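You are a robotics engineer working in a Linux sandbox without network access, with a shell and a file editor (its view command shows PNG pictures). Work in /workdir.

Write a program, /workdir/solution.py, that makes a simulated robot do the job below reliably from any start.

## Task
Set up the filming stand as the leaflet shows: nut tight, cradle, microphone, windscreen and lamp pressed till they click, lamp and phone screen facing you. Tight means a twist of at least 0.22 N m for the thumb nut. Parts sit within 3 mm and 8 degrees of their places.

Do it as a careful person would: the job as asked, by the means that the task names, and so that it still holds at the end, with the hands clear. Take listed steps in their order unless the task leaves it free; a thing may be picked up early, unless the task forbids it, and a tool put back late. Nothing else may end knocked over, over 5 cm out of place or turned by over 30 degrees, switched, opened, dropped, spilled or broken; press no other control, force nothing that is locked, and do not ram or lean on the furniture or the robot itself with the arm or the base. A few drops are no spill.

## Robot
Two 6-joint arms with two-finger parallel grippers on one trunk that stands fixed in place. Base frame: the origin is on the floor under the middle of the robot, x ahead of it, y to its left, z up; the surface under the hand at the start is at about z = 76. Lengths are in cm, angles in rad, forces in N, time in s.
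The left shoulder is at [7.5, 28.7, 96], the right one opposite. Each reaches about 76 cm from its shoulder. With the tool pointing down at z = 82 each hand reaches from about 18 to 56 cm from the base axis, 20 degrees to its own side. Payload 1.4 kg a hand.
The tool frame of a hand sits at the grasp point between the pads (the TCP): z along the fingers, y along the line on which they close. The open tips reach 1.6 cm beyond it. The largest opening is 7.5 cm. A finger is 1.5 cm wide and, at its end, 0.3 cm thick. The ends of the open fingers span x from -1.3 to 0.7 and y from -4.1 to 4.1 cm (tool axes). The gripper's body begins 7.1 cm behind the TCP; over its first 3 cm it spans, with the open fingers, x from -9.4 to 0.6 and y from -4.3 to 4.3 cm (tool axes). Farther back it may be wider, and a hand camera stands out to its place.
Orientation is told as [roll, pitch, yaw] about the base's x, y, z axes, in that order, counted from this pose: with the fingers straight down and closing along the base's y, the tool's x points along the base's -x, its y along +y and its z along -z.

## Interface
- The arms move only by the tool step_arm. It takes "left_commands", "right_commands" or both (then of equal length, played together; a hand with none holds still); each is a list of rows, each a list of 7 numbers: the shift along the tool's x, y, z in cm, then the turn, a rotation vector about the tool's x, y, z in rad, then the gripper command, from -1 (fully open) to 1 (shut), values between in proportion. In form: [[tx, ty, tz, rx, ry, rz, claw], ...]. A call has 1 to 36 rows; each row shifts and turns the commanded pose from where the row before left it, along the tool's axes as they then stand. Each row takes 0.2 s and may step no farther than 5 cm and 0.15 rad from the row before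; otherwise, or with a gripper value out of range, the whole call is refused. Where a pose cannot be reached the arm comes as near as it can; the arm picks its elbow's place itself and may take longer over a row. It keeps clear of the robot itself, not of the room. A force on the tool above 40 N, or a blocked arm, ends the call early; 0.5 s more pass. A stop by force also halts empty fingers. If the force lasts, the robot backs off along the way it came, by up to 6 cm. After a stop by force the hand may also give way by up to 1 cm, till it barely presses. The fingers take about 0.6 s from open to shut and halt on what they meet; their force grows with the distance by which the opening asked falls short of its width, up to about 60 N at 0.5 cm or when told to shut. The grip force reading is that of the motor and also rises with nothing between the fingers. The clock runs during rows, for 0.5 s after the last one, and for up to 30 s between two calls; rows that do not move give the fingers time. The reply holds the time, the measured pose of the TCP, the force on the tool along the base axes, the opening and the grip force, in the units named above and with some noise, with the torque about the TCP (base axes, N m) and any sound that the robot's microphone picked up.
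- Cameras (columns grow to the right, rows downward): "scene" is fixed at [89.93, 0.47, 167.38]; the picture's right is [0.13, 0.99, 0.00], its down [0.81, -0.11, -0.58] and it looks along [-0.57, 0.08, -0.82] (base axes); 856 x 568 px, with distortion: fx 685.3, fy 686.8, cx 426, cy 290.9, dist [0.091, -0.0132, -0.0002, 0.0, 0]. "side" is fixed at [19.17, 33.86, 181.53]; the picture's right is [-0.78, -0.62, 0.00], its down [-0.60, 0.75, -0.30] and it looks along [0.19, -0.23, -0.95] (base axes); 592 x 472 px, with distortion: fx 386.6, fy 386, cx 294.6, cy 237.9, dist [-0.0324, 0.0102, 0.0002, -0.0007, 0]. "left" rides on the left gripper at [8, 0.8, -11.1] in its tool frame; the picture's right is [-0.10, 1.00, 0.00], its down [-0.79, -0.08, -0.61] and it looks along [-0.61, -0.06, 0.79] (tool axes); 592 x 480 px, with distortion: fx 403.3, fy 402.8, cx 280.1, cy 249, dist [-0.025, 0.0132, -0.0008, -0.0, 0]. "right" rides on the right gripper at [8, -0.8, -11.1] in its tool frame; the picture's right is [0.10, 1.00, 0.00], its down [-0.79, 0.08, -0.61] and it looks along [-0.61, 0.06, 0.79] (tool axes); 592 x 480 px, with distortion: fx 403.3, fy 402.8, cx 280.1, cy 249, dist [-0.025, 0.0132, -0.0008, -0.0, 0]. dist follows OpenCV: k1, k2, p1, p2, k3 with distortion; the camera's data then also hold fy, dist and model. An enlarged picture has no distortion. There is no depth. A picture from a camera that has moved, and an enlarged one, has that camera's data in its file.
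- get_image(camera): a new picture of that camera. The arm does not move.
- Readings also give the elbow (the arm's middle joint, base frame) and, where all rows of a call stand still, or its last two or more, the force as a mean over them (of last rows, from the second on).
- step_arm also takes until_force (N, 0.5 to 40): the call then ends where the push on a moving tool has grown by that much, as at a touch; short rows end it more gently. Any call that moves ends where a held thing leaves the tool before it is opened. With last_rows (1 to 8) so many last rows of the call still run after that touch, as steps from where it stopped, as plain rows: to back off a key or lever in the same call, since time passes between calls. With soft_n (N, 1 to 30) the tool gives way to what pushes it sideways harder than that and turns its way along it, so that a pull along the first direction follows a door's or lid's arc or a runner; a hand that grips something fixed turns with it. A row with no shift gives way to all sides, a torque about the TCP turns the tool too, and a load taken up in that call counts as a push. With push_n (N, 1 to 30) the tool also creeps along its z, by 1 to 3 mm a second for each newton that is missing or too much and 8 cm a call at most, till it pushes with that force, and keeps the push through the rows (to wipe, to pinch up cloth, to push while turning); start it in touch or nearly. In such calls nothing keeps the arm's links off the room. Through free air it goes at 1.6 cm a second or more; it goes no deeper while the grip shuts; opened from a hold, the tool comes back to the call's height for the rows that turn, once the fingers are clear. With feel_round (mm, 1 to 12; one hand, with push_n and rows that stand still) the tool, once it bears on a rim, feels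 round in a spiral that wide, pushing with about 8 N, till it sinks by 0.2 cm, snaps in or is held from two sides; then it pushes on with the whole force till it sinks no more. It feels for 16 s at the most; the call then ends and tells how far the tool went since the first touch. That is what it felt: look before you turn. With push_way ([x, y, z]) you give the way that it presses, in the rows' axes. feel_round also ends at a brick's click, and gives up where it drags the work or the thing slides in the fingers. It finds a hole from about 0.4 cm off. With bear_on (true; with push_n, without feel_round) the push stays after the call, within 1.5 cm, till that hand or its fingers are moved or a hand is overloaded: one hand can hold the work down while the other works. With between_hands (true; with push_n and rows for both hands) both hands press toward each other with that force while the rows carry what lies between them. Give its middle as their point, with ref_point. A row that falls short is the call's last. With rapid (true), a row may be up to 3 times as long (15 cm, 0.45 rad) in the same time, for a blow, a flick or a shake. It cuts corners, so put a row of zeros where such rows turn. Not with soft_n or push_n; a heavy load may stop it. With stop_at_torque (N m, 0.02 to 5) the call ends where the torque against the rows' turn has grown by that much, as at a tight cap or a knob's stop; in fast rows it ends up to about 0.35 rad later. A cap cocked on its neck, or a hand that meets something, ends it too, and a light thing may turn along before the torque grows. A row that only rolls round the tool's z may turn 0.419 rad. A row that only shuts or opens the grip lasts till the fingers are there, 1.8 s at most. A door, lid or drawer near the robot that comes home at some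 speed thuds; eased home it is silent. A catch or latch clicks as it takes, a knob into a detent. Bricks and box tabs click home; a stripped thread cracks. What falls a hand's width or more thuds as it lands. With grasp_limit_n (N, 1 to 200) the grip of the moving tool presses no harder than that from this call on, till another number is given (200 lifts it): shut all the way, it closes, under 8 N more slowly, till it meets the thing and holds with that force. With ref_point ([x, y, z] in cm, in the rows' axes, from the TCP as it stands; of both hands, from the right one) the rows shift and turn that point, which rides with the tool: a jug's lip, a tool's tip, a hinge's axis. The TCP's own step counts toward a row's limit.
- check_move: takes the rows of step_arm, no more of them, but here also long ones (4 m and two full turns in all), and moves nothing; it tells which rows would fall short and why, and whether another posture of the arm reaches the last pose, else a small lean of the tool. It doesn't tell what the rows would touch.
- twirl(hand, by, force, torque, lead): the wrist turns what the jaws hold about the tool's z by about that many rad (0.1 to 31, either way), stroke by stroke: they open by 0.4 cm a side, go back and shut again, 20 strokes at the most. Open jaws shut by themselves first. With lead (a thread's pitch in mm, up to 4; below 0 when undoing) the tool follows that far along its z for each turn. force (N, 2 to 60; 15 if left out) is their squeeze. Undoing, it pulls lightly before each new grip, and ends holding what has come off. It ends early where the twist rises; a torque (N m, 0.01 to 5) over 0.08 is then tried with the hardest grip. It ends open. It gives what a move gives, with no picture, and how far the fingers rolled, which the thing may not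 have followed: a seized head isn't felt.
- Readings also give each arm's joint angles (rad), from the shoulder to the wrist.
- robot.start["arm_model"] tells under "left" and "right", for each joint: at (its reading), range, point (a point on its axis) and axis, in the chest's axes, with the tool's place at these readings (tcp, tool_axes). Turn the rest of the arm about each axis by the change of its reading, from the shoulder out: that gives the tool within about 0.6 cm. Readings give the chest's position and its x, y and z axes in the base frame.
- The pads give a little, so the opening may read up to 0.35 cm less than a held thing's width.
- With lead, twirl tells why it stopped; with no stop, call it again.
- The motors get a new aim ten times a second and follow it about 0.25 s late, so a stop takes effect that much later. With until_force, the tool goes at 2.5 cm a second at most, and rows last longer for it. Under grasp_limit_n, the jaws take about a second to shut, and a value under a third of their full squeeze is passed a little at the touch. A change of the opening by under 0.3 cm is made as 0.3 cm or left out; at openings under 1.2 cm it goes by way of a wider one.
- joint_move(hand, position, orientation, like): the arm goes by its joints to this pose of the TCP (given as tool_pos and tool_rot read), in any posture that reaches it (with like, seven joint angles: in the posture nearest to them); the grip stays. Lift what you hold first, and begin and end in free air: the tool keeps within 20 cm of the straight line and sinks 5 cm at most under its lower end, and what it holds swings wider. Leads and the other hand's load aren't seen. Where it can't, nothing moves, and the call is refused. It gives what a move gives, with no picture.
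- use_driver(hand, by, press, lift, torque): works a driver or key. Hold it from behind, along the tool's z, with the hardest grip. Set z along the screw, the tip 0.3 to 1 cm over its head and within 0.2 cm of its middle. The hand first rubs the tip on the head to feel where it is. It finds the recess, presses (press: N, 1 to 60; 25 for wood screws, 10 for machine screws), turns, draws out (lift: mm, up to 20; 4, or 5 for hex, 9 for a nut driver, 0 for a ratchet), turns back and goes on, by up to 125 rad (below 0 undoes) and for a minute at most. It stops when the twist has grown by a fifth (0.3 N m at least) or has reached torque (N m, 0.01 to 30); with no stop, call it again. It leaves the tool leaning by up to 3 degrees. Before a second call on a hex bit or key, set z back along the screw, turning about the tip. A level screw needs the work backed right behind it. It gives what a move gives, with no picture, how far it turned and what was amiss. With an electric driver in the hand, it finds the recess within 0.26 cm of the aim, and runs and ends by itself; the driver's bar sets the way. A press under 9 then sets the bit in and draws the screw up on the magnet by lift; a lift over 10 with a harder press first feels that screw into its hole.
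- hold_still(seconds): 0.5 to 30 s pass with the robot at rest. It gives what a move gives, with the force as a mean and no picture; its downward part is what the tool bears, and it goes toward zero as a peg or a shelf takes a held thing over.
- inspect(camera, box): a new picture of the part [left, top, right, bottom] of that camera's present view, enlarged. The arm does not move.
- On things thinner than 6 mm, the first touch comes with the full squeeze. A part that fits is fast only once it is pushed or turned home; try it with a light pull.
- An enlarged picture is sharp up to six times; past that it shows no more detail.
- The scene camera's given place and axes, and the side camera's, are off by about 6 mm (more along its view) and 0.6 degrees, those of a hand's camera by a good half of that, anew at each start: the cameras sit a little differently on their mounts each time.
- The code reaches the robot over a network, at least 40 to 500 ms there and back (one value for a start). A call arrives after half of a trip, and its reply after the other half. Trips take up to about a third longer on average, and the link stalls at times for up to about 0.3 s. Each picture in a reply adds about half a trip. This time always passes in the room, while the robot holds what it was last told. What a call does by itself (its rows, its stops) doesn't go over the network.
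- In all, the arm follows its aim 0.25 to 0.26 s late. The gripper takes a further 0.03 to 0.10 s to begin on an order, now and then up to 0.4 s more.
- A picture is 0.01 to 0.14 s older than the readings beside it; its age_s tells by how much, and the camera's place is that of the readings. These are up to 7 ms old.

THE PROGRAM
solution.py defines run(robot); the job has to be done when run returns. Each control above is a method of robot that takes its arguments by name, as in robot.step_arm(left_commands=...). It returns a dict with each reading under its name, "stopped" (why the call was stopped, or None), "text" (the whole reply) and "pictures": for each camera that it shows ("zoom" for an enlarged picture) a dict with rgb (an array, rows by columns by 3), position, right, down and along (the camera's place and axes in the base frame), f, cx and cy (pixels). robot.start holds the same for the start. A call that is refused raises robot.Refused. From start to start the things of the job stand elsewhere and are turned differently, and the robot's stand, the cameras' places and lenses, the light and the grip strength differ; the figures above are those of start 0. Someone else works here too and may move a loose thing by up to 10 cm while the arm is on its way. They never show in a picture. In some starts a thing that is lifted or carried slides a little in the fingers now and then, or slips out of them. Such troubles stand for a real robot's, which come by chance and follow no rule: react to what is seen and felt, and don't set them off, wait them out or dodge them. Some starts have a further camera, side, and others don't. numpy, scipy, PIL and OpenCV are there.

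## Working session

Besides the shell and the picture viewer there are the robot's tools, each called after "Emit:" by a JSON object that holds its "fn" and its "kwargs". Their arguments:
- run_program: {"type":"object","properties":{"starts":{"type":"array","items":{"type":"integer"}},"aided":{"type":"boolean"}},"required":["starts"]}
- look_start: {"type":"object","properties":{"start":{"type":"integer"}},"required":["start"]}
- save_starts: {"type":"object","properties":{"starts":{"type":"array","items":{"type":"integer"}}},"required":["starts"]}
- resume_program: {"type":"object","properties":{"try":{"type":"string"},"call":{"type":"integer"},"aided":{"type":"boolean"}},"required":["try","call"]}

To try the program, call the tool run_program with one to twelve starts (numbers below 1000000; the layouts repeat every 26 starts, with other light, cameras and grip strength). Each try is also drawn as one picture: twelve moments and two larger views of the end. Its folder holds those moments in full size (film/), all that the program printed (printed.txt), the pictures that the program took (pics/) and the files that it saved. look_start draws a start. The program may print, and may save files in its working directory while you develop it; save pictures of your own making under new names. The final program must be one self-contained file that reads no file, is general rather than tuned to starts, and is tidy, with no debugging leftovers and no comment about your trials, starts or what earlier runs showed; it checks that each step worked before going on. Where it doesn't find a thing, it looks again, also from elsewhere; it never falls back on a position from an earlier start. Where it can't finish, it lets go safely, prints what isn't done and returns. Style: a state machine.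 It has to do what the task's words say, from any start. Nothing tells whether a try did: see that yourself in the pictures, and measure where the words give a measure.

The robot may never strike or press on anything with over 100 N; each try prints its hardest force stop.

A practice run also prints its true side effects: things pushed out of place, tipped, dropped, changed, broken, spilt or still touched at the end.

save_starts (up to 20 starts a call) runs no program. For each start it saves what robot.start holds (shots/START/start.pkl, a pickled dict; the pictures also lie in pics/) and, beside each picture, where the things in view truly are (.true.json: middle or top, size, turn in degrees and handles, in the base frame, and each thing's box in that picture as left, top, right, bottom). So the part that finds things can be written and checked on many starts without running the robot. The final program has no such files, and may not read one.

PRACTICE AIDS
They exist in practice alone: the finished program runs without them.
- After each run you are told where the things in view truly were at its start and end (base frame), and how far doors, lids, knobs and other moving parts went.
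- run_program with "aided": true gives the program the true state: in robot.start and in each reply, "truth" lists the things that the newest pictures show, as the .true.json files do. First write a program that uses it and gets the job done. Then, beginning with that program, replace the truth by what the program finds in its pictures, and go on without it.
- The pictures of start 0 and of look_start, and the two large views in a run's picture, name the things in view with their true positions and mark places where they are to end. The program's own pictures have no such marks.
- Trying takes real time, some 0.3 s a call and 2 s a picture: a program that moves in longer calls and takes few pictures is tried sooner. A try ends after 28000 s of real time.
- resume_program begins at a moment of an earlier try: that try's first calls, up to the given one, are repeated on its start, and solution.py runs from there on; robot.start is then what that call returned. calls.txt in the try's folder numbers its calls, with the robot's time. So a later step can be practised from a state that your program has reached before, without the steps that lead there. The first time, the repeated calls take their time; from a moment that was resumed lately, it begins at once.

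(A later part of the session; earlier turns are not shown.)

```bash
cd /workdir && cat src/world.py
```

```text
# ---------------------------------------------------------------- the scene

TABLE, BOARD = 76.0, 0.9  # height of the top, and thickness of the board on it
SHAPES = dict(foot=foot_shape, remote=remote_shape, bar=bar_shape, nut=nut_shape, cradle=cradle_shape,
              microphone=microphone_shape, windscreen=windscreen_shape, phone=phone_shape, lamp=lamp_shape)
HOLDERS = dict(foot=pose([5, 0, 0]), bar=pose([-12, 1, 1]), phone=pose([7.5, -32, 0]) @ turn(Z, 90), lamp=pose([7, 30, 1.2]))
LOOSE = dict(  # points of a part that show a tone
    windscreen=[(RED, lathe([(1.1, 0.8), (1.1, 2.0), (0.7, 3.2)], 6).reshape(-1, 3))],
    nut=[(RED, at_height(circle(1.2, 12), 1.2))],
    remote=[(RED, at_height(circle(0.3, 4) + [0, 0.71], 1.2)), (LIGHT, at_height(inset(EGG, 0.4), 1.1))],
    cradle=[(DARK, np.mgrid[0:1, -3.4:3.5:1.7, 0.5:2.8:1.1].reshape(3, -1).T)],
    microphone=[(tone, lathe([(radius, z) for z in heights], 6).reshape(-1, 3))
                for tone, radius, heights in ((DARK, 0.5, (0.4, 1.1)), (RED, 0.5, (3.05, 3.3)), (DARK, 0.5, (1.8, 2.4)))])
FALLS = dict(  # the ways in which a part that fell may come to lie
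    remote=turn(Y, [0, 180]), bar=turn(Y, [0, 180]), nut=turn(Y, [0, 90]), windscreen=turn(Y, [0, 90]), microphone=[LYING],
    cradle=[LYING, turn(Y, 180), turn(X, 90)], phone=turn(Y, [90, -90]), lamp=turn(Y, [90, -90]))
TWINS = dict(cradle=[pose(3.16 * Z) @ turn(X, 180)], microphone=[pose(4.02 * Z) @ turn(X, 180)], remote=[turn(Z, 180)])
Trial = namedtuple('Trial', 'merit fit values covariance')


def headings(thing, rest):
    """The turns about the vertical that tell a lying part's poses apart."""
    return turn(Z, np.arange(0, 360, 360 if thing.name in ('nut', 'windscreen') and rest[2, 2] > 0.9 else 15))


def room_shape():
    """The table and the leaflet, in the board's frame."""
    leaflet = np.array([at_height(rectangle(depth, 46) + [x, 0], z) for x, depth, z in ((30, 19.5, -0.9), (33, 1.0, 28))])
    return Shape(4.0).solid(box((-20, 60), (-100, 100), (-5, -BOARD))).solid(leaflet)


class World:
    """The arms, the cameras and the things, as far as they have been seen."""

    def __init__(self, robot):
        self.robot, self.belief = robot, Belief()
        self.arms = {side: Arm(robot, self.belief, side) for side in HANDS}
        self.arms['right'].partner, self.arms['left'].partner = self.arms.values()
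        self.lenses = {side: arm.lens for side, arm in self.arms.items()}
        self.fixed = [name for name in ('scene', 'side') if name in robot.start['pictures']]
        for name in self.fixed:
            picture = robot.start['pictures'][name]
            camera = Frame(self.belief, name, None, camera_pose(picture))
            self.lenses[name] = Lens(picture, camera.loosen([0.6, 0.6, 1.2], 0.6, camera.T))
        self.board = Frame(self.belief, 'board', None, pose([45, 5, TABLE + BOARD]), board_shape())
        self.room = Frame(self.belief, 'room', self.board, shape=room_shape())
        self.things = {name: Frame(self.belief, name, self.board, HOLDERS.get(name, pose()), make())
                       for name, make in SHAPES.items()}
        self.trunk, self.missing = trunk_shape(), {self.things[name] for name in LOOSE}
        self.first_views, self.distrusted = {}, {thing: [] for thing in self.things.values()}
        self.votes = dict.fromkeys(self.things.values(), 0.0)  # by how much each part's pose is ahead of its twin

    def known(self):
        return [self.board] + [thing for thing in self.things.values() if thing not in self.missing]

    def holder(self, thing):
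        return next((arm for arm in self.arms.values() if thing.parent is arm.hand), None)

    def obstacles(self, without=()):
        things = [(thing.shape, thing.T, 0.0) for thing in self.known() + [self.room] if thing not in without]
        return things + [(self.trunk, pose(), 0.0)]

    def solids(self):
        return self.known() + [self.room] + [body for arm in self.arms.values() for body in arm.bodies]

    def take(self, name, point=None, radius=0.0):
        """A new view, enlarged round a point if one is given."""
        lens = self.lenses[name]
        if point is not None:
            middle, depth = lens.project(point)
            half = lens.size * max(1 / 12, radius * lens.f / max(depth, 1) / lens.size[1])
            if half[1] < 0.42 * lens.size[1]:
                middle = np.clip(middle, half, lens.size - half)
                reply = self.robot.inspect(camera=name, box=[int(v) for v in np.r_[middle - half, middle + half]])
                return View(reply['pictures']['zoom'], lens.camera)
        return View(self.robot.get_image(camera=name)['pictures'][name], lens.camera)

    def fit(self, views, bodies, count=3):
        return Fit(self.belief, views, bodies, self.solids()).solve(count)

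    def trials(self, frame, bodies, views, doubts, about=None, turned=np.eye(4)):
        """Fits things with ever wider doubts (cm, degrees) of a frame, till the views bear them out; changes nothing."""
        belief, home, covariance, tried = self.belief, self.belief.values(), self.belief.covariance, []
        for shift, degrees in doubts:
            belief.covariance, frame.value = covariance.copy(), frame.value @ turned
            belief.refresh()
            frame.loosen(shift, degrees, about)
            fit = self.fit(views, bodies)
            tried.append(Trial(fit.quality - 0.05 * len(tried), fit, belief.values(), belief.covariance))
            belief.set(home)
            if fit.quality > 0.62:
                break
        belief.covariance = covariance
        return max(tried, key=lambda trial: trial.merit)

    def adopt(self, trial):
        """Takes up a trial's result if the views bear it out."""
        if trial.fit.quality > 0.3:
            self.belief.covariance = trial.covariance
            self.belief.set(trial.values)
            trial.fit.keep()
        return trial.fit.quality

    def learn(self, view, bodies):
        """Ties a view to things that it shows; where they fit badly, the hand may be off or the foot pushed."""
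        arm, foot = self.arms.get(view.camera.name), self.things['foot']
        doubts = [(0, 0), (0.3, 1.0)] if arm and bodies is not arm.fingers else [(0, 0)]
        best = self.trials(arm.hand if arm else view.camera, bodies, [view], doubts)
        if best.fit.share(foot) < 0.45 and best.fit.shares.get(foot, (0, 0))[1] > 25:
            pushed = self.trials(foot, bodies, [view], [([0.8, 0.8, 0], [0, 0, 5])])
            best = pushed if pushed.merit > max(best.merit + 0.08, 0.45) else best
        return self.adopt(best)

    def look(self, cameras, point=None, radius=0.0, without=None):
        """New views, each tied to the things that it shows, but for one that may have moved."""
        views = []
        for name in cameras:
            own = name in self.arms and point is not None and length(self.arms[name].hand.position - point) < 18
            views.append(self.take(name, None if own else point, radius))
            if own:
                self.learn(views[-1], self.arms[name].fingers)
            self.learn(views[-1], [thing for thing in self.known() if without not in thing.line()])
        return views

    def watchers(self, thing, point, first):
        """The cameras that add the most to a first one's view of a thing round a point, the best first."""
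        cloud = apply(thing.T, thing.shape.cloud)
        cloud = cloud[np.argsort(length(cloud - point))[:max(20, (length(cloud - point) < 4).sum())]]
        others, merits = [body for body in self.solids() if body is not thing], {}
        for name, lens in self.lenses.items():
            shown, ray = lens.shows(cloud, others).mean(), point - lens.camera.position
            if name != first and shown > 0.2:
                across = length(np.cross(unit(ray), unit(point - self.lenses[first].camera.position)))
                merits[name] = shown * (0.3 + across) * min(lens.f / length(ray), 8)
        return sorted(merits, key=merits.get, reverse=True)

    def shown(self, thing, views):
        """The largest share of a thing that one of the views should show."""
        others = [body for body in self.solids() if body is not thing]
        return max(view.shows(apply(thing.T, thing.shape.cloud), others).mean() for view in views)

    def reshape(self, thing):
        """The foam gives in a grip, and springs back."""
        if thing.name == 'windscreen':
            holder = self.holder(thing)
            thing.shape = windscreen_shape(thing.value[1, :3] * (np.clip(0.96 - holder.width / 3.4, 0, 0.5) if holder else 0))

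    def measure(self, thing, views, doubts, about=None):
        """Fits a thing anew; gives how well the views bear it out, and whether it turned out to lie end for end."""
        about = pose(apply(thing.T, thing.shape.middle)) if about is None else about
        self.reshape(thing)
        best, turned = self.trials(thing, [thing], views, doubts, about), False
        if self.holder(thing) and len(views) > 1 and best.fit.quality < 0.62:
            shifted = self.trials(thing.parent, [thing], views, [(0.5, 2.0)], about)
            best = shifted if shifted.merit > best.merit + 0.03 else best
        if thing.name in TWINS and self.votes[thing] < 150:
            twin = self.trials(thing, [thing], views, doubts, about, *TWINS[thing.name])
            votes = self.votes[thing] + best.fit.support(thing) - twin.fit.support(thing)
            turned = votes < 0 and twin.fit.quality > 0.3
            best, self.votes[thing] = (twin, -votes) if turned else (best, max(votes, 0))
        return self.adopt(best), turned

    def find_board(self, views):
        """Searches the table within the arms' reach for the board with the things in its holders."""
        doubts, tried = self.belief.covariance.copy(), []
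        for x, y in itertools.product((35, 45, 55), (-9, 0, 9, 18)):
            self.board.put(None, pose([x, y, TABLE + BOARD])).loosen([4, 4, 0.3], [0.1, 0.1, 2])
            fit = self.fit(views[:1], self.known(), 1)
            tried.append((fit.quality, self.board.T))
            fit.drop()
        self.belief.covariance = doubts
        self.board.put(None, max(tried, key=lambda t: t[0])[1]).loosen([1.5, 1.5, 0.3], [0.1, 0.1, 1])
        if self.learn(views[0], self.known()) < 0.3:
            return False
        for view in views[1:]:
            self.learn(view, self.known())
        for name in HOLDERS:
            self.things[name].loosen([0.06, 0.06, 0.02], [0.3, 0.3, 0.4])
        return True

    def bare(self, view, grounds):
        """A view's log colours, left out where it shows anything known but the plates of these grounds."""
        free = np.ones(view.size[::-1], np.uint8)
        for body in self.solids():
            for corners in body.shape.corners[body in grounds:]:
                uv, depth = view.project(apply(body.T, corners))
                if depth.min() > 1:
                    cv2.fillConvexPoly(free, cv2.convexHull(np.clip(uv, -9000, 9000).astype(np.int32)), 0)
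        return np.where(free[..., None], np.log(np.maximum(view.rgb, 0) + 14), np.nan)

    def sample(self, view, image, points):
        """An image's values at points in the board's frame."""
        uv = view.project(apply(self.board.T, points))[0].round().astype(int)
        inside = ((uv >= 0) & (uv < view.size)).all(-1, keepdims=True)
        u, v = np.moveaxis(uv * inside, -1, 0)
        return np.where(inside, image[v, u], np.nan)

    def tones(self, view):
        """A function that tells how far points show a tone against the bare board."""
        image, cells = self.bare(view, (self.board, self.room)), np.mgrid[-16:16.1:2, -42:42.1:2, 0:1].reshape(3, -1).T
        colours = self.sample(view, image, cells)
        seen = np.isfinite(colours[:, 0])
        if seen.sum() < 12:
            return lambda points, tone: np.full(points.shape[:-1], np.nan)
        backdrop = np.median(colours[seen][cKDTree(cells[seen]).query(cells, min(45, seen.sum()))[1]], 1).reshape(17, 43, 3)

        def shade(points, tone):
            i, j = np.moveaxis(np.clip((points[..., :2] + [17, 43]) // 2, 0, [16, 42]).astype(int), -1, 0)
            r, g, b = np.moveaxis(self.sample(view, image, points) - backdrop[i, j], -1, 0)
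            return np.clip({RED: (r - g - 0.15) / 0.25, DARK: (-g - 0.15) / 0.45 - np.maximum(r - g - 0.2, 0) / 0.2,
                            LIGHT: np.minimum((b - 0.04) / 0.14, (b - r + 0.04) / 0.06)}[tone], 0, 1)
        return shade

    def changes(self, view):
        """A function that tells how far points look other than in this fixed camera's first view."""
        image = self.bare(view, (self.board, self.room, self.things['foot']))
        change = image - self.first_views.setdefault(view.camera.name, image)
        change = length(change - np.nanmedian(change, (0, 1)))
        return lambda points, tone: self.sample(view, (change / (change + 0.3))[..., None], points)[..., 0]

    def places(self, anywhere):
        """Points on the free part of the board, or on all of it and on the foot and the table round it too."""
        grid = np.mgrid[-19.8:23:0.6, -54:54.1:0.6, 0:1].reshape(3, -1).T
        if anywhere:
            on_foot = (np.abs(apply(inv(self.things['foot'].value), grid)[:, :2]) < [6, 9.5]).all(1)
            return grid + np.outer(RING[2] * on_foot - BOARD * (np.abs(grid[:, :2]) > [17, 43]).any(1), Z)
        taken = np.vstack([apply(inv(self.board.T) @ other.T, other.shape.cloud) for other in self.known()])
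        taken = cKDTree(taken[(taken[:, 2] > 0.3) & (taken[:, 2] < 3.5), :2])
        return grid[(taken.query(grid[:, :2])[0] > 1.6) & (np.abs(grid[:, :2]) < [18.1, 44.1]).all(1)]

    def spots(self, thing, rest, marks, shaders, places, count):
        """The likeliest poses of a part that lies in a given way, by what the shaders tell of its marks and round it."""
        def mean(points, tone):
            found = np.array([shade(points, tone) for shade in shaders])
            return np.nansum(found, (0, -1)) / (np.isfinite(found).sum((0, -1)) + 0.4 * points.shape[-2])

        inner, outer = (mean(places[:, None] + ring, marks[0][0]) for ring in (at_height(circle(0.4, 4), 1.1), at_height(circle(3.5, 8), 0.3)))
        poses = (pose(places[np.argsort(0.6 * outer - inner)[:500], None]) @ headings(thing, rest) @ rest).reshape(-1, 4, 4)
        body = apply(rest, thing.shape.cloud)[:, :2]
        rim = body[np.argmax(body @ circle(1, 16).T, 0)] + circle(1.3, 16)
        scores = np.mean([mean(apply(poses, points), tone) for tone, points in marks], 0)
        scores -= 0.6 * mean(apply(poses @ inv(rest), at_height(rim, 0.3)), marks[-1][0])
        middles, chosen = apply(poses, thing.shape.cloud.mean(0)), []
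        while len(chosen) < count and scores.max() > (0.55 * chosen[0][0] if chosen else 0.1):
            best = scores.argmax()
            chosen.append((scores[best], self.board.T @ poses[best]))
            scores[(length(middles - middles[best]) < 2.5) & (angle_between(poses, poses[best]) < 100)] = 0
        return chosen

    def guesses(self, thing, views):
        """Scored poses for a part: where its tones show on the board, and where the fixed views have changed."""
        found, earlier = [], [view for view in views if view.camera.name in self.first_views]
        if thing.name in LOOSE:
            found += self.spots(thing, RESTS[thing.name], LOOSE[thing.name], list(map(self.tones, views)), self.places(False), 6)
        core = np.vstack([c.mean(0) + share * (c - c.mean(0)) for c in thing.shape.corners for share in (0.3, 0.8)])
        for fallen in FALLS[thing.name] if earlier else ():
            rest = pose(-np.r_[apply(fallen, thing.shape.corners[0]).mean(0)[:2], apply(fallen, thing.shape.cloud)[:, 2].min()]) @ fallen
            found += self.spots(thing, rest, [(None, core[::len(core) // 30 | 1])], list(map(self.changes, earlier)), self.places(True), 4)
        return found

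    def rest(self, thing, T, shift=0.5, degrees=8.0, lean=0.3):
        """Takes a thing to lie about there."""
        self.missing.discard(thing)
        about = pose(apply(T, thing.shape.cloud.mean(0)))
        self.reshape(thing.put(self.board, T).loosen([shift, shift, lean / 15], [lean, lean, degrees], about))

    def distrust(self, thing):
        """Takes a thing to be missing, and less likely to be found in the same pose."""
        self.missing.add(thing)
        self.distrusted[thing].append(thing.T)

    def ranked(self, thing, views, guesses, *doubts):
        """Scored poses of a missing part after each is fitted to the views, the best first."""
        results = [(0.0, thing.T)]
        for score, T in guesses:
            self.rest(thing, T, *doubts)
            fit = self.fit(views, [thing], 1)
            again = any(length(T[:3, 3] - thing.position) < 1.5 and angle_between(T, thing.T) < 25 for T in self.distrusted[thing])
            results.append((fit.share(thing) * min(1.0, 0.4 + score) * (0.8 if again else 1), thing.T))
            fit.drop()
        self.missing.add(thing)
        return sorted(results, key=lambda result: -result[0])

    def look_closer(self, thing, results):
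        """Tries the likeliest poses of a part again, also leaning, on enlarged views of their places."""
        middle, found = (lambda T: apply(T, thing.shape.middle)), [(0.0, thing.T)]
        while results and results[0][0] > 0.1 and len(found) < 4 and max(score for score, _ in found) < min(0.7, 2.2 * results[0][0]):
            point = middle(results[0][1])
            near = [(1, T) for _, T in results[1:] if length(middle(T) - point) < 4][:5]
            near += [(1, T) for T in pose(point) @ headings(thing, results[0][1])[::2] @ pose(-point) @ results[0][1]]
            results = [result for result in results if length(middle(result[1]) - point) >= 4]
            cameras = [name for name, lens in self.lenses.items() if lens.shows(point[None] + Z, self.solids())[0]]
            views = self.look(cameras, point, length(thing.shape.half) + 3)
            flat = self.ranked(thing, views, near, 1.2, 14.0, 4.0)
            leans = pose(point) @ turn(at_height(circle(1, 6), 0), 22) @ pose(-point) if flat[0][0] < 0.65 else ()
            score, T = self.ranked(thing, views, [(1, lean @ T) for _, T in flat[:3] for lean in leans], 0.5, 8.0, 6.0)[0]
            found.append((score, T) if score > flat[0][0] + 0.06 else flat[0])
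        return max(found, key=lambda result: result[0])

    def find(self, things, hints=()):
        """Finds these parts, the plainest first, so that none is taken for another."""
        self.missing.update(things)
        views = self.look(self.lenses)
        search = lambda thing: self.ranked(thing, views, [(0.4, T) for T in hints] + self.guesses(thing, views))
        found = {thing: search(thing) for thing in things}
        for thing in sorted(things, key=lambda thing: -found[thing][0][0]):
            score, T = found[thing][0]
            if any(score < 0.55 or length(T[:3, 3] - other.position) < 5 for other in things if other not in self.missing):
                found[thing] = search(thing)
            if found[thing][0][0] < 0.55 or self.first_views:
                found[thing] = [self.look_closer(thing, found[thing])]
            (score, T), self.votes[thing] = found[thing][0], 0.0
            if score > 0.42:
                self.rest(thing, T, 0.3, 4.0, 1.0)
        for view in views:
            if view.camera.name in self.fixed:
                self.changes(view)
        return found
```

```bash
cd /workdir && cat src/vision.py src/belief.py
```

```text
# ---------------------------------------------------------------- seeing

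EDGE_NOISE, SLACKS = 1.2, (24, 14, 8, 4, 2)  # pixels
MODEL_FLAWS = np.array([0.025] * 3 + [0.004] * 3)  # cm and rad


def camera_pose(picture):
    u, _, vt = np.linalg.svd(np.c_[picture['right'], picture['down'], picture['along']])
    return pose(picture['position'], u @ vt)


class Lens:
    """The geometry of a picture from a camera frame."""

    def __init__(self, picture, camera):
        self.camera, self.f, self.size = camera, float(picture['f']), np.array(np.shape(picture['rgb'])[1::-1])
        self.centre = np.array([picture['cx'], picture['cy']], float) - 0.5

    def project(self, points):
        p = apply(inv(self.camera.T), points)
        return self.centre + self.f * p[..., :2] / np.maximum(p[..., 2:], 0.5), p[..., 2]

    def shows(self, points, others=(), border=4):
        """Which points lie in the picture with none of the other things before them."""
        uv, depth = self.project(points)
        shown = (depth > 3) & (uv > border).all(-1) & (uv < self.size - 1 - border).all(-1)
        for other in others:
            seen, back = np.flatnonzero(shown), inv(other.T)
            shown[seen] = ~other.shape.hides(apply(back, self.camera.position), apply(back, points[seen]), other.blur)
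        return shown


class View(Lens):
    """One picture, without distortion."""

    def __init__(self, picture, camera):
        super().__init__(picture, camera)
        rgb = np.asarray(picture['rgb'], np.uint8)
        if 'dist' in picture:
            lens = lambda fy: np.array([[self.f, 0, self.centre[0]], [0, fy, self.centre[1]], [0, 0, 1]])
            maps = cv2.initUndistortRectifyMap(lens(picture.get('fy', self.f)), np.array(picture['dist'], float), None,
                                               lens(self.f), tuple(map(int, self.size)), cv2.CV_32FC1)
            rgb = cv2.remap(rgb, *maps, cv2.INTER_CUBIC, borderMode=cv2.BORDER_REPLICATE)
        self.rgb = cv2.GaussianBlur(rgb.astype(np.float32), (0, 0), 0.7)
        self.maps = {}

    def colours(self, uv):
        flat = np.asarray(uv, np.float32).reshape(-1, uv.shape[-2], 2)
        return cv2.remap(self.rgb, flat, None, cv2.INTER_LINEAR, borderMode=cv2.BORDER_REPLICATE).reshape(*uv.shape[:-1], 3)

    def slopes(self):
        """The gradients of brightness and of redness, each with how much it counts."""
        log, slopes = np.log(cv2.GaussianBlur(self.rgb, (0, 0), 0.7) + 14), []
        for channel, faint in ((log.mean(2), 0.035), ((log[..., 0] - log[..., 1]) * 1.5, 0.05)):
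            size, angle = cv2.cartToPolar(*(cv2.Sobel(channel, cv2.CV_32F, *d) / 8 for d in ((1, 0), (0, 1))))
            slopes.append((np.uint8(angle * 40.7), np.uint8(255 * size ** 2 / (size ** 2 + faint ** 2))))
        return slopes

    def response(self, kind, direction):
        """For each slack, how well the pixels show an edge of this kind (0 any, 1 brighter, 2 redder) and direction."""
        if (kind, direction) not in self.maps:
            cosine = np.cos((np.arange(256) + 0.5) / 40.7 - direction * math.pi / 8)
            aligned = np.uint8(255 * (np.maximum(cosine, 0) if kind else cosine) ** 6)
            sharp = np.maximum.reduce([cv2.multiply(cv2.LUT(angle, aligned), size, scale=1 / 255)
                                       for angle, size in (self.slopes[kind - 1:kind] if kind else self.slopes)])
            self.maps[kind, direction] = maps = {}
            for slack in SLACKS:
                wide = cv2.dilate(sharp, np.ones((slack + 1, slack + 1), np.uint8))
                maps[slack] = cv2.GaussianBlur(cv2.resize(wide, None, fx=2 / slack, fy=2 / slack, interpolation=cv2.INTER_AREA), (0, 0), 1)
        return self.maps[kind, direction]


class Outline:
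    """The points of a thing's edges that a view should show."""

    def __init__(self, view, body, others=(), spacing=7.0, border=4):
        self.view, self.body, shape = view, body, body.shape
        eye = apply(inv(body.T), view.camera.position)
        facing = np.einsum('nkc,nc->nk', shape.normals, unit(eye - shape.ends.mean(1)))
        front = facing > 0
        contour = front[:, 0] != front[:, 1]
        keep = np.flatnonzero(contour | (shape.drawn & (facing.min(1) > 0.1)))
        ends = apply(inv(view.camera.T) @ body.T, shape.ends[keep])
        depth = np.maximum(ends[..., 2].mean(1), 8)
        spans = view.f * length(np.cross(ends[:, 1] - ends[:, 0], unit(ends.mean(1)))) / depth + 1e-9
        total = np.r_[0, np.cumsum(spans)]
        marks = np.arange(spacing / 2, total[-1], spacing)
        k = np.searchsorted(total, marks) - 1
        a, b = shape.ends[keep[k], 0], shape.ends[keep[k], 1]
        points = a + (b - a) * ((marks - total[k]) / spans[k])[:, None]
        seen = np.flatnonzero(view.shows(apply(body.T, points), [o for o in others if o is not body], border))
        seen = seen[~shape.hides(eye, points[seen])]
        edge = keep[k[seen]]
        self.points, self.tangents = points[seen], unit(b - a)[seen]
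        contrast = (TONES[shape.tones[edge]] * (front[edge] * [1, -1])[..., None]).sum(1)
        self.kind = np.where(contrast[:, 1] != 0, 2, np.where(contrast[:, 0] != 0, 1, 0))
        self.sign = np.where(np.where(self.kind == 2, contrast[:, 1], contrast[:, 0]) < 0, -1.0, 1.0)
        self.weight = np.where(contour[edge] | (self.kind > 0), 1.0, 0.4)

    def __len__(self):
        return len(self.points)

    def place(self):
        """Pixels, edge normals (toward the brighter or redder side) and pixel motion for a twist of the thing."""
        world = apply(self.body.T, self.points)
        self.uv, depth = self.view.project(world)
        axes = self.view.camera.T[:3, :3].T
        slope = (self.uv - self.view.centre)[..., None] * axes[2]
        motion = (self.view.f * axes[:2] - slope) / np.maximum(depth, 0.5)[:, None, None]
        self.motion = np.concatenate([motion, -motion @ skew(world)], 2)
        along = unit(np.einsum('nij,nj->ni', motion, self.tangents @ self.body.T[:3, :3].T))
        self.normal = np.c_[along[:, 1], -along[:, 0]] * self.sign[:, None]
        return self

    def candidates(self, reach):
        """The strongest edges across each point: their pixels and strengths."""
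        across = np.arange(-reach - 2, reach + 3.0)
        along = np.array([-2.0, 0, 2])[:, None, None, None] * np.c_[-self.normal[:, 1], self.normal[:, 0]][:, None]
        colour = self.view.colours(self.uv[:, None] + across[:, None] * self.normal[:, None] + along).mean(0)
        step, level = colour[:, 2:] - colour[:, :-2], (colour[:, 2:] + colour[:, :-2]) / 2
        size, change = length(step), step / (level + 14)
        agrees = np.where(self.kind[:, None] == 2, change[..., 0] - change[..., 1], change.sum(2)) > 0
        contrast = length(change)[:, 1:-1]
        before, here, after = size[:, :-2], size[:, 1:-1], size[:, 2:]
        strength = contrast ** 2 / (contrast ** 2 + 0.11 ** 2) * ((here >= before) & (here > after) & (here > 3.5))
        strength *= np.where(agrees[:, 1:-1] | (self.kind[:, None] == 0), 1.0, np.where(self.kind == 1, 0.4, 0.1)[:, None])
        offset = across[2:-2] + 0.5 * (before - after) / np.minimum(before - 2 * here + after, -1e-6) * (strength > 0)
        best = np.argsort(-strength, 1)[:, :4]
        self.strengths = np.take_along_axis(strength, best, 1)
        self.found = self.uv[:, None] + np.take_along_axis(offset, best, 1)[..., None] * self.normal[:, None]
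        return self

    def misfit(self, tolerance):
        """Distance to the likeliest edge (pixels), and how far it is to be trusted."""
        gaps = ((self.found - self.uv[:, None]) * self.normal[:, None]).sum(2)
        trust = self.strengths / (1 + (gaps / tolerance) ** 2) ** 2
        rows, best = np.arange(len(gaps)), trust.argmax(1)
        return gaps[rows, best], trust[rows, best]


class Fit:
    """Changes the belief, within its doubts, till the things' edges lie on those in the views."""

    def __init__(self, belief, views, bodies, others=()):
        self.belief, self.home, self.others = belief, belief.values(), others
        self.pairs = [(v, b) for v in views for b in bodies if len(Outline(v, b, others, 9.0, -15)) > 2]
        doubts, ways = np.linalg.eigh(belief.covariance)
        root = ways * np.sqrt(np.maximum(doubts, 0))
        twists = [(b.jacobian() - v.camera.jacobian()) @ root for v, b in self.pairs]
        _, sizes, ways = np.linalg.svd(np.vstack([np.zeros((1, len(root))), *twists]), full_matrices=False)
        ways = ways[:max(1, (sizes > 1e-6).sum())].T
        self.root, self.twists = root @ ways, {pair: t @ ways for pair, t in zip(self.pairs, twists)}
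        self.state = np.zeros(ways.shape[1])
        self.quality, self.shares, self.evidence = 0.0, {}, {}

    def set(self, state):
        self.state = state
        self.belief.set(self.home, self.root @ state)

    def outlines(self, spacing, border=4):
        made = (Outline(view, body, self.others, spacing, border) for view, body in self.pairs)
        return [o.place() for o in made if len(o) > 1]

    def guesses(self, count):
        """Likely states from a random search that narrows step by step."""
        rng, parts, outlines = np.random.default_rng(0), [], self.outlines(7.0, -15)
        for o in outlines:
            pick = np.flatnonzero(rng.random(len(o)) < max(320 / sum(map(len, outlines)), 25 / len(o)))
            direction = np.round(np.arctan2(o.normal[:, 1], o.normal[:, 0]) * 8 / math.pi).astype(int)
            group = o.kind * 16 + direction % np.where(o.kind, 16, 8)
            parts.append((o.view, o.uv[pick], o.motion[pick] @ self.twists[o.view, o.body], group[pick], o.weight[pick]))
        if not parts:
            return []
        rows = np.vstack([part[2].reshape(-1, len(self.state)) for part in parts])
        spread, ways = np.linalg.eigh(rows.T @ rows / len(rows))
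        spread = np.sqrt(np.maximum(spread, 1e-9))
        if spread.max() < 1.5:
            return []
        spread, ways = spread[spread > 0.8], ways[:, spread > 0.8]
        states = np.vstack([0 * spread, 1.2 * rng.standard_normal((2500, len(spread)))])
        for slack in [s for s in SLACKS if s < max(0.7 * spread.max(), 5)]:
            scores = np.zeros(len(states))
            for view, uv, jacobian, groups, weight in parts:
                moved = (uv[..., None] + jacobian @ ways @ states.T + 0.5) / (slack // 2)
                for g in np.unique(groups):
                    image, k = view.response(g // 16, g % 16)[slack], groups == g
                    u, v = moved[k, 0].astype(int), moved[k, 1].astype(int)
                    inside = (u >= 0) & (v >= 0) & (u < image.shape[1]) & (v < image.shape[0])
                    scores += weight[k] @ np.where(inside, image[v * inside, u * inside], 50) / 255
            scores = scores / sum(part[4].sum() for part in parts) - 0.006 * (states ** 2).sum(1)
            order = np.argsort(-scores)[:400]
            pixels, free, kept = states[order] * spread, np.ones(len(order), bool), []
            while free.any() and len(kept) < 24:
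                kept.append(np.argmax(free))
                free &= length(pixels - pixels[kept[-1]]) > max(0.5 * slack, 2.5)
            best = states[order[kept]]
            jitter = rng.standard_normal((60, *best.shape)) * np.minimum(0.4 * slack / spread, 0.6)
            states = np.vstack([best, *(best + jitter * rng.uniform(0.3, 1.2, (60, 1, 1)))])
        return list(best[:count] @ ways.T)

    def refine(self, tolerances, spacing):
        """Robust least squares from the present state; gives the share of the edges that is borne out."""
        self.quality, self.shares = 0.0, {}
        for tolerance in tolerances:
            outlines = [o.candidates(int(2 * tolerance + 2)) for o in self.outlines(spacing)]
            for _ in range(3):
                information, pull, self.evidence = np.eye(len(self.state)), -self.state, {}
                for o in outlines:
                    (gaps, trust), twists = o.misfit(tolerance), self.twists[o.view, o.body]
                    rows = np.einsum('ni,nij->nj', o.normal, o.motion)
                    weighted = rows.T * trust * o.weight * spacing / 7 / (EDGE_NOISE * tolerance) ** 2
                    self.evidence[o] = weighted @ rows
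                    information, pull = information + twists.T @ self.evidence[o] @ twists, pull + twists.T @ weighted @ gaps
                self.set(self.state + np.linalg.solve(information, pull))
                outlines = [o.place() for o in outlines]
        for o in outlines:
            self.shares[o.body] = self.shares.get(o.body, 0) + np.array([o.misfit(1.8)[1] @ o.weight, o.weight.sum()])
        got, of = sum(self.shares.values(), np.zeros(2))
        self.quality = got / (of + 4)
        return self.quality

    def solve(self, count=3):
        """Searches, refines the best guesses and keeps the one that the views bear out best."""
        results = []
        for guess in [self.state, *self.guesses(count)]:
            self.set(guess)
            results.append((self.refine((3.5, 2.0, 1.3), 12.0) - 0.003 * self.state @ self.state, self.state))
        self.set(max(results, key=lambda r: r[0])[1])
        self.refine((1.6, 1.0), 6.0)
        return self

    def share(self, body):
        got, of = self.shares.get(body, (0, 0))
        return got / (of + 4)

    def support(self, body):
        """How many more of a thing's edge points are borne out than would be by chance."""
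        got, of = self.shares.get(body, (0, 0))
        return got - 0.3 * of

    def keep(self):
        """Lessens the belief's doubts by what the views told; no view of a thing is trusted beyond its model."""
        information = np.eye(len(self.state))
        for o, evidence in self.evidence.items():
            flaws, twists = adjoint(pose(apply(o.body.T, o.points.mean(0)))) * MODEL_FLAWS, self.twists[o.view, o.body]
            information += twists.T @ np.linalg.solve(np.eye(6) + evidence @ flaws @ flaws.T, evidence) @ twists
        self.belief.covariance -= self.root @ (np.eye(len(self.state)) - np.linalg.inv(information)) @ self.root.T

    def drop(self):
        self.belief.set(self.home)


# ---------------------------------------------------------------- what is known of all poses

class Belief:
    """A tree of frames, with the joint covariance of six error terms for each."""

    def __init__(self):
        self.frames, self.covariance = [], np.zeros((0, 0))

    def add(self, frame):
        self.frames.append(frame)
        self.covariance = np.pad(self.covariance, (0, 6))
        return slice(len(self.covariance) - 6, len(self.covariance))

    def values(self):
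        return [frame.value for frame in self.frames]

    def set(self, values, step=None):
        """Takes up earlier values, changed by a step in the error terms."""
        for frame, value in zip(self.frames, values):
            frame.value = value
            if step is not None and step[frame.slot].any():
                frame.nudge(step[frame.slot])
        self.refresh()

    def refresh(self):
        for frame in sorted(self.frames, key=lambda f: len(f.line())):
            frame.T = frame.local() if frame.parent is None else frame.parent.T @ frame.local()

    def spread(self, frame, other, point):
        """How uncertain a point of one frame is against another frame, along x, y and z."""
        J = np.c_[np.eye(3), -skew(point)] @ (frame.jacobian() - other.jacobian())
        return np.sqrt(np.maximum(np.diag(J @ self.covariance @ J.T), 0))


class Frame:
    """A pose that rides on another; with a shape it is a thing. Its error is a twist in its parent's axes."""

    def __init__(self, belief, name, parent=None, value=np.eye(4), shape=None, blur=-0.04):
        self.belief, self.name, self.parent, self.value, self.shape, self.blur = belief, name, parent, value, shape, blur
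        self.slot = belief.add(self)
        self.T = self.basis() @ self.local()

    @property
    def position(self):
        return self.T[:3, 3]

    def basis(self):
        return np.eye(4) if self.parent is None else self.parent.T

    def line(self):
        """This frame and all that it rides on."""
        return [self] + (self.parent.line() if self.parent else [])

    def local(self):
        return self.value

    def nudge(self, step):
        self.value = screw(step) @ self.value

    def twists(self):
        return adjoint(self.basis())

    def jacobian(self):
        """Its twist in the base frame for each of the belief's error terms."""
        J = np.zeros((6, len(self.belief.covariance)))
        for frame in self.line():
            J[:, frame.slot] = frame.twists()
        return J

    def loosen(self, shift, degrees, about=None):
        """Adds doubt, along and about the axes of a pose (by default the base's axes at its own place)."""
        spreads = np.r_[np.broadcast_to(shift, 3), np.radians(np.broadcast_to(degrees, 3))]
        A = adjoint(inv(self.basis()) @ (pose(self.position) if about is None else about)) * spreads
        self.belief.covariance[self.slot, self.slot] += A @ A.T
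        return self

    def fade(self, keep):
        """Keeps only this share of its error's ties to the rest."""
        self.belief.covariance[self.slot] *= keep
        self.belief.covariance[:, self.slot] *= keep

    def put(self, parent, T):
        """Sets it at a pose in the base frame, riding on a parent and free of doubt."""
        self.parent = parent
        self.value = inv(self.basis()) @ T
        self.fade(0)
        self.belief.refresh()
        return self


class Flange(Frame):
    """Where the joints put the tool; its value is what each joint is off from its reading."""

    def __init__(self, belief, parent, chain, doubt):
        self.chain, self.reading = chain, chain.zero
        super().__init__(belief, 'flange', parent, np.zeros(6))
        belief.covariance[self.slot, self.slot] = np.diag(np.radians(doubt) ** 2)

    def local(self):
        return self.chain.forward(self.reading + self.value)

    def nudge(self, step):
        self.value = self.value + step

    def twists(self):
        return adjoint(self.basis()) @ self.chain.twists(self.reading + self.value)
```

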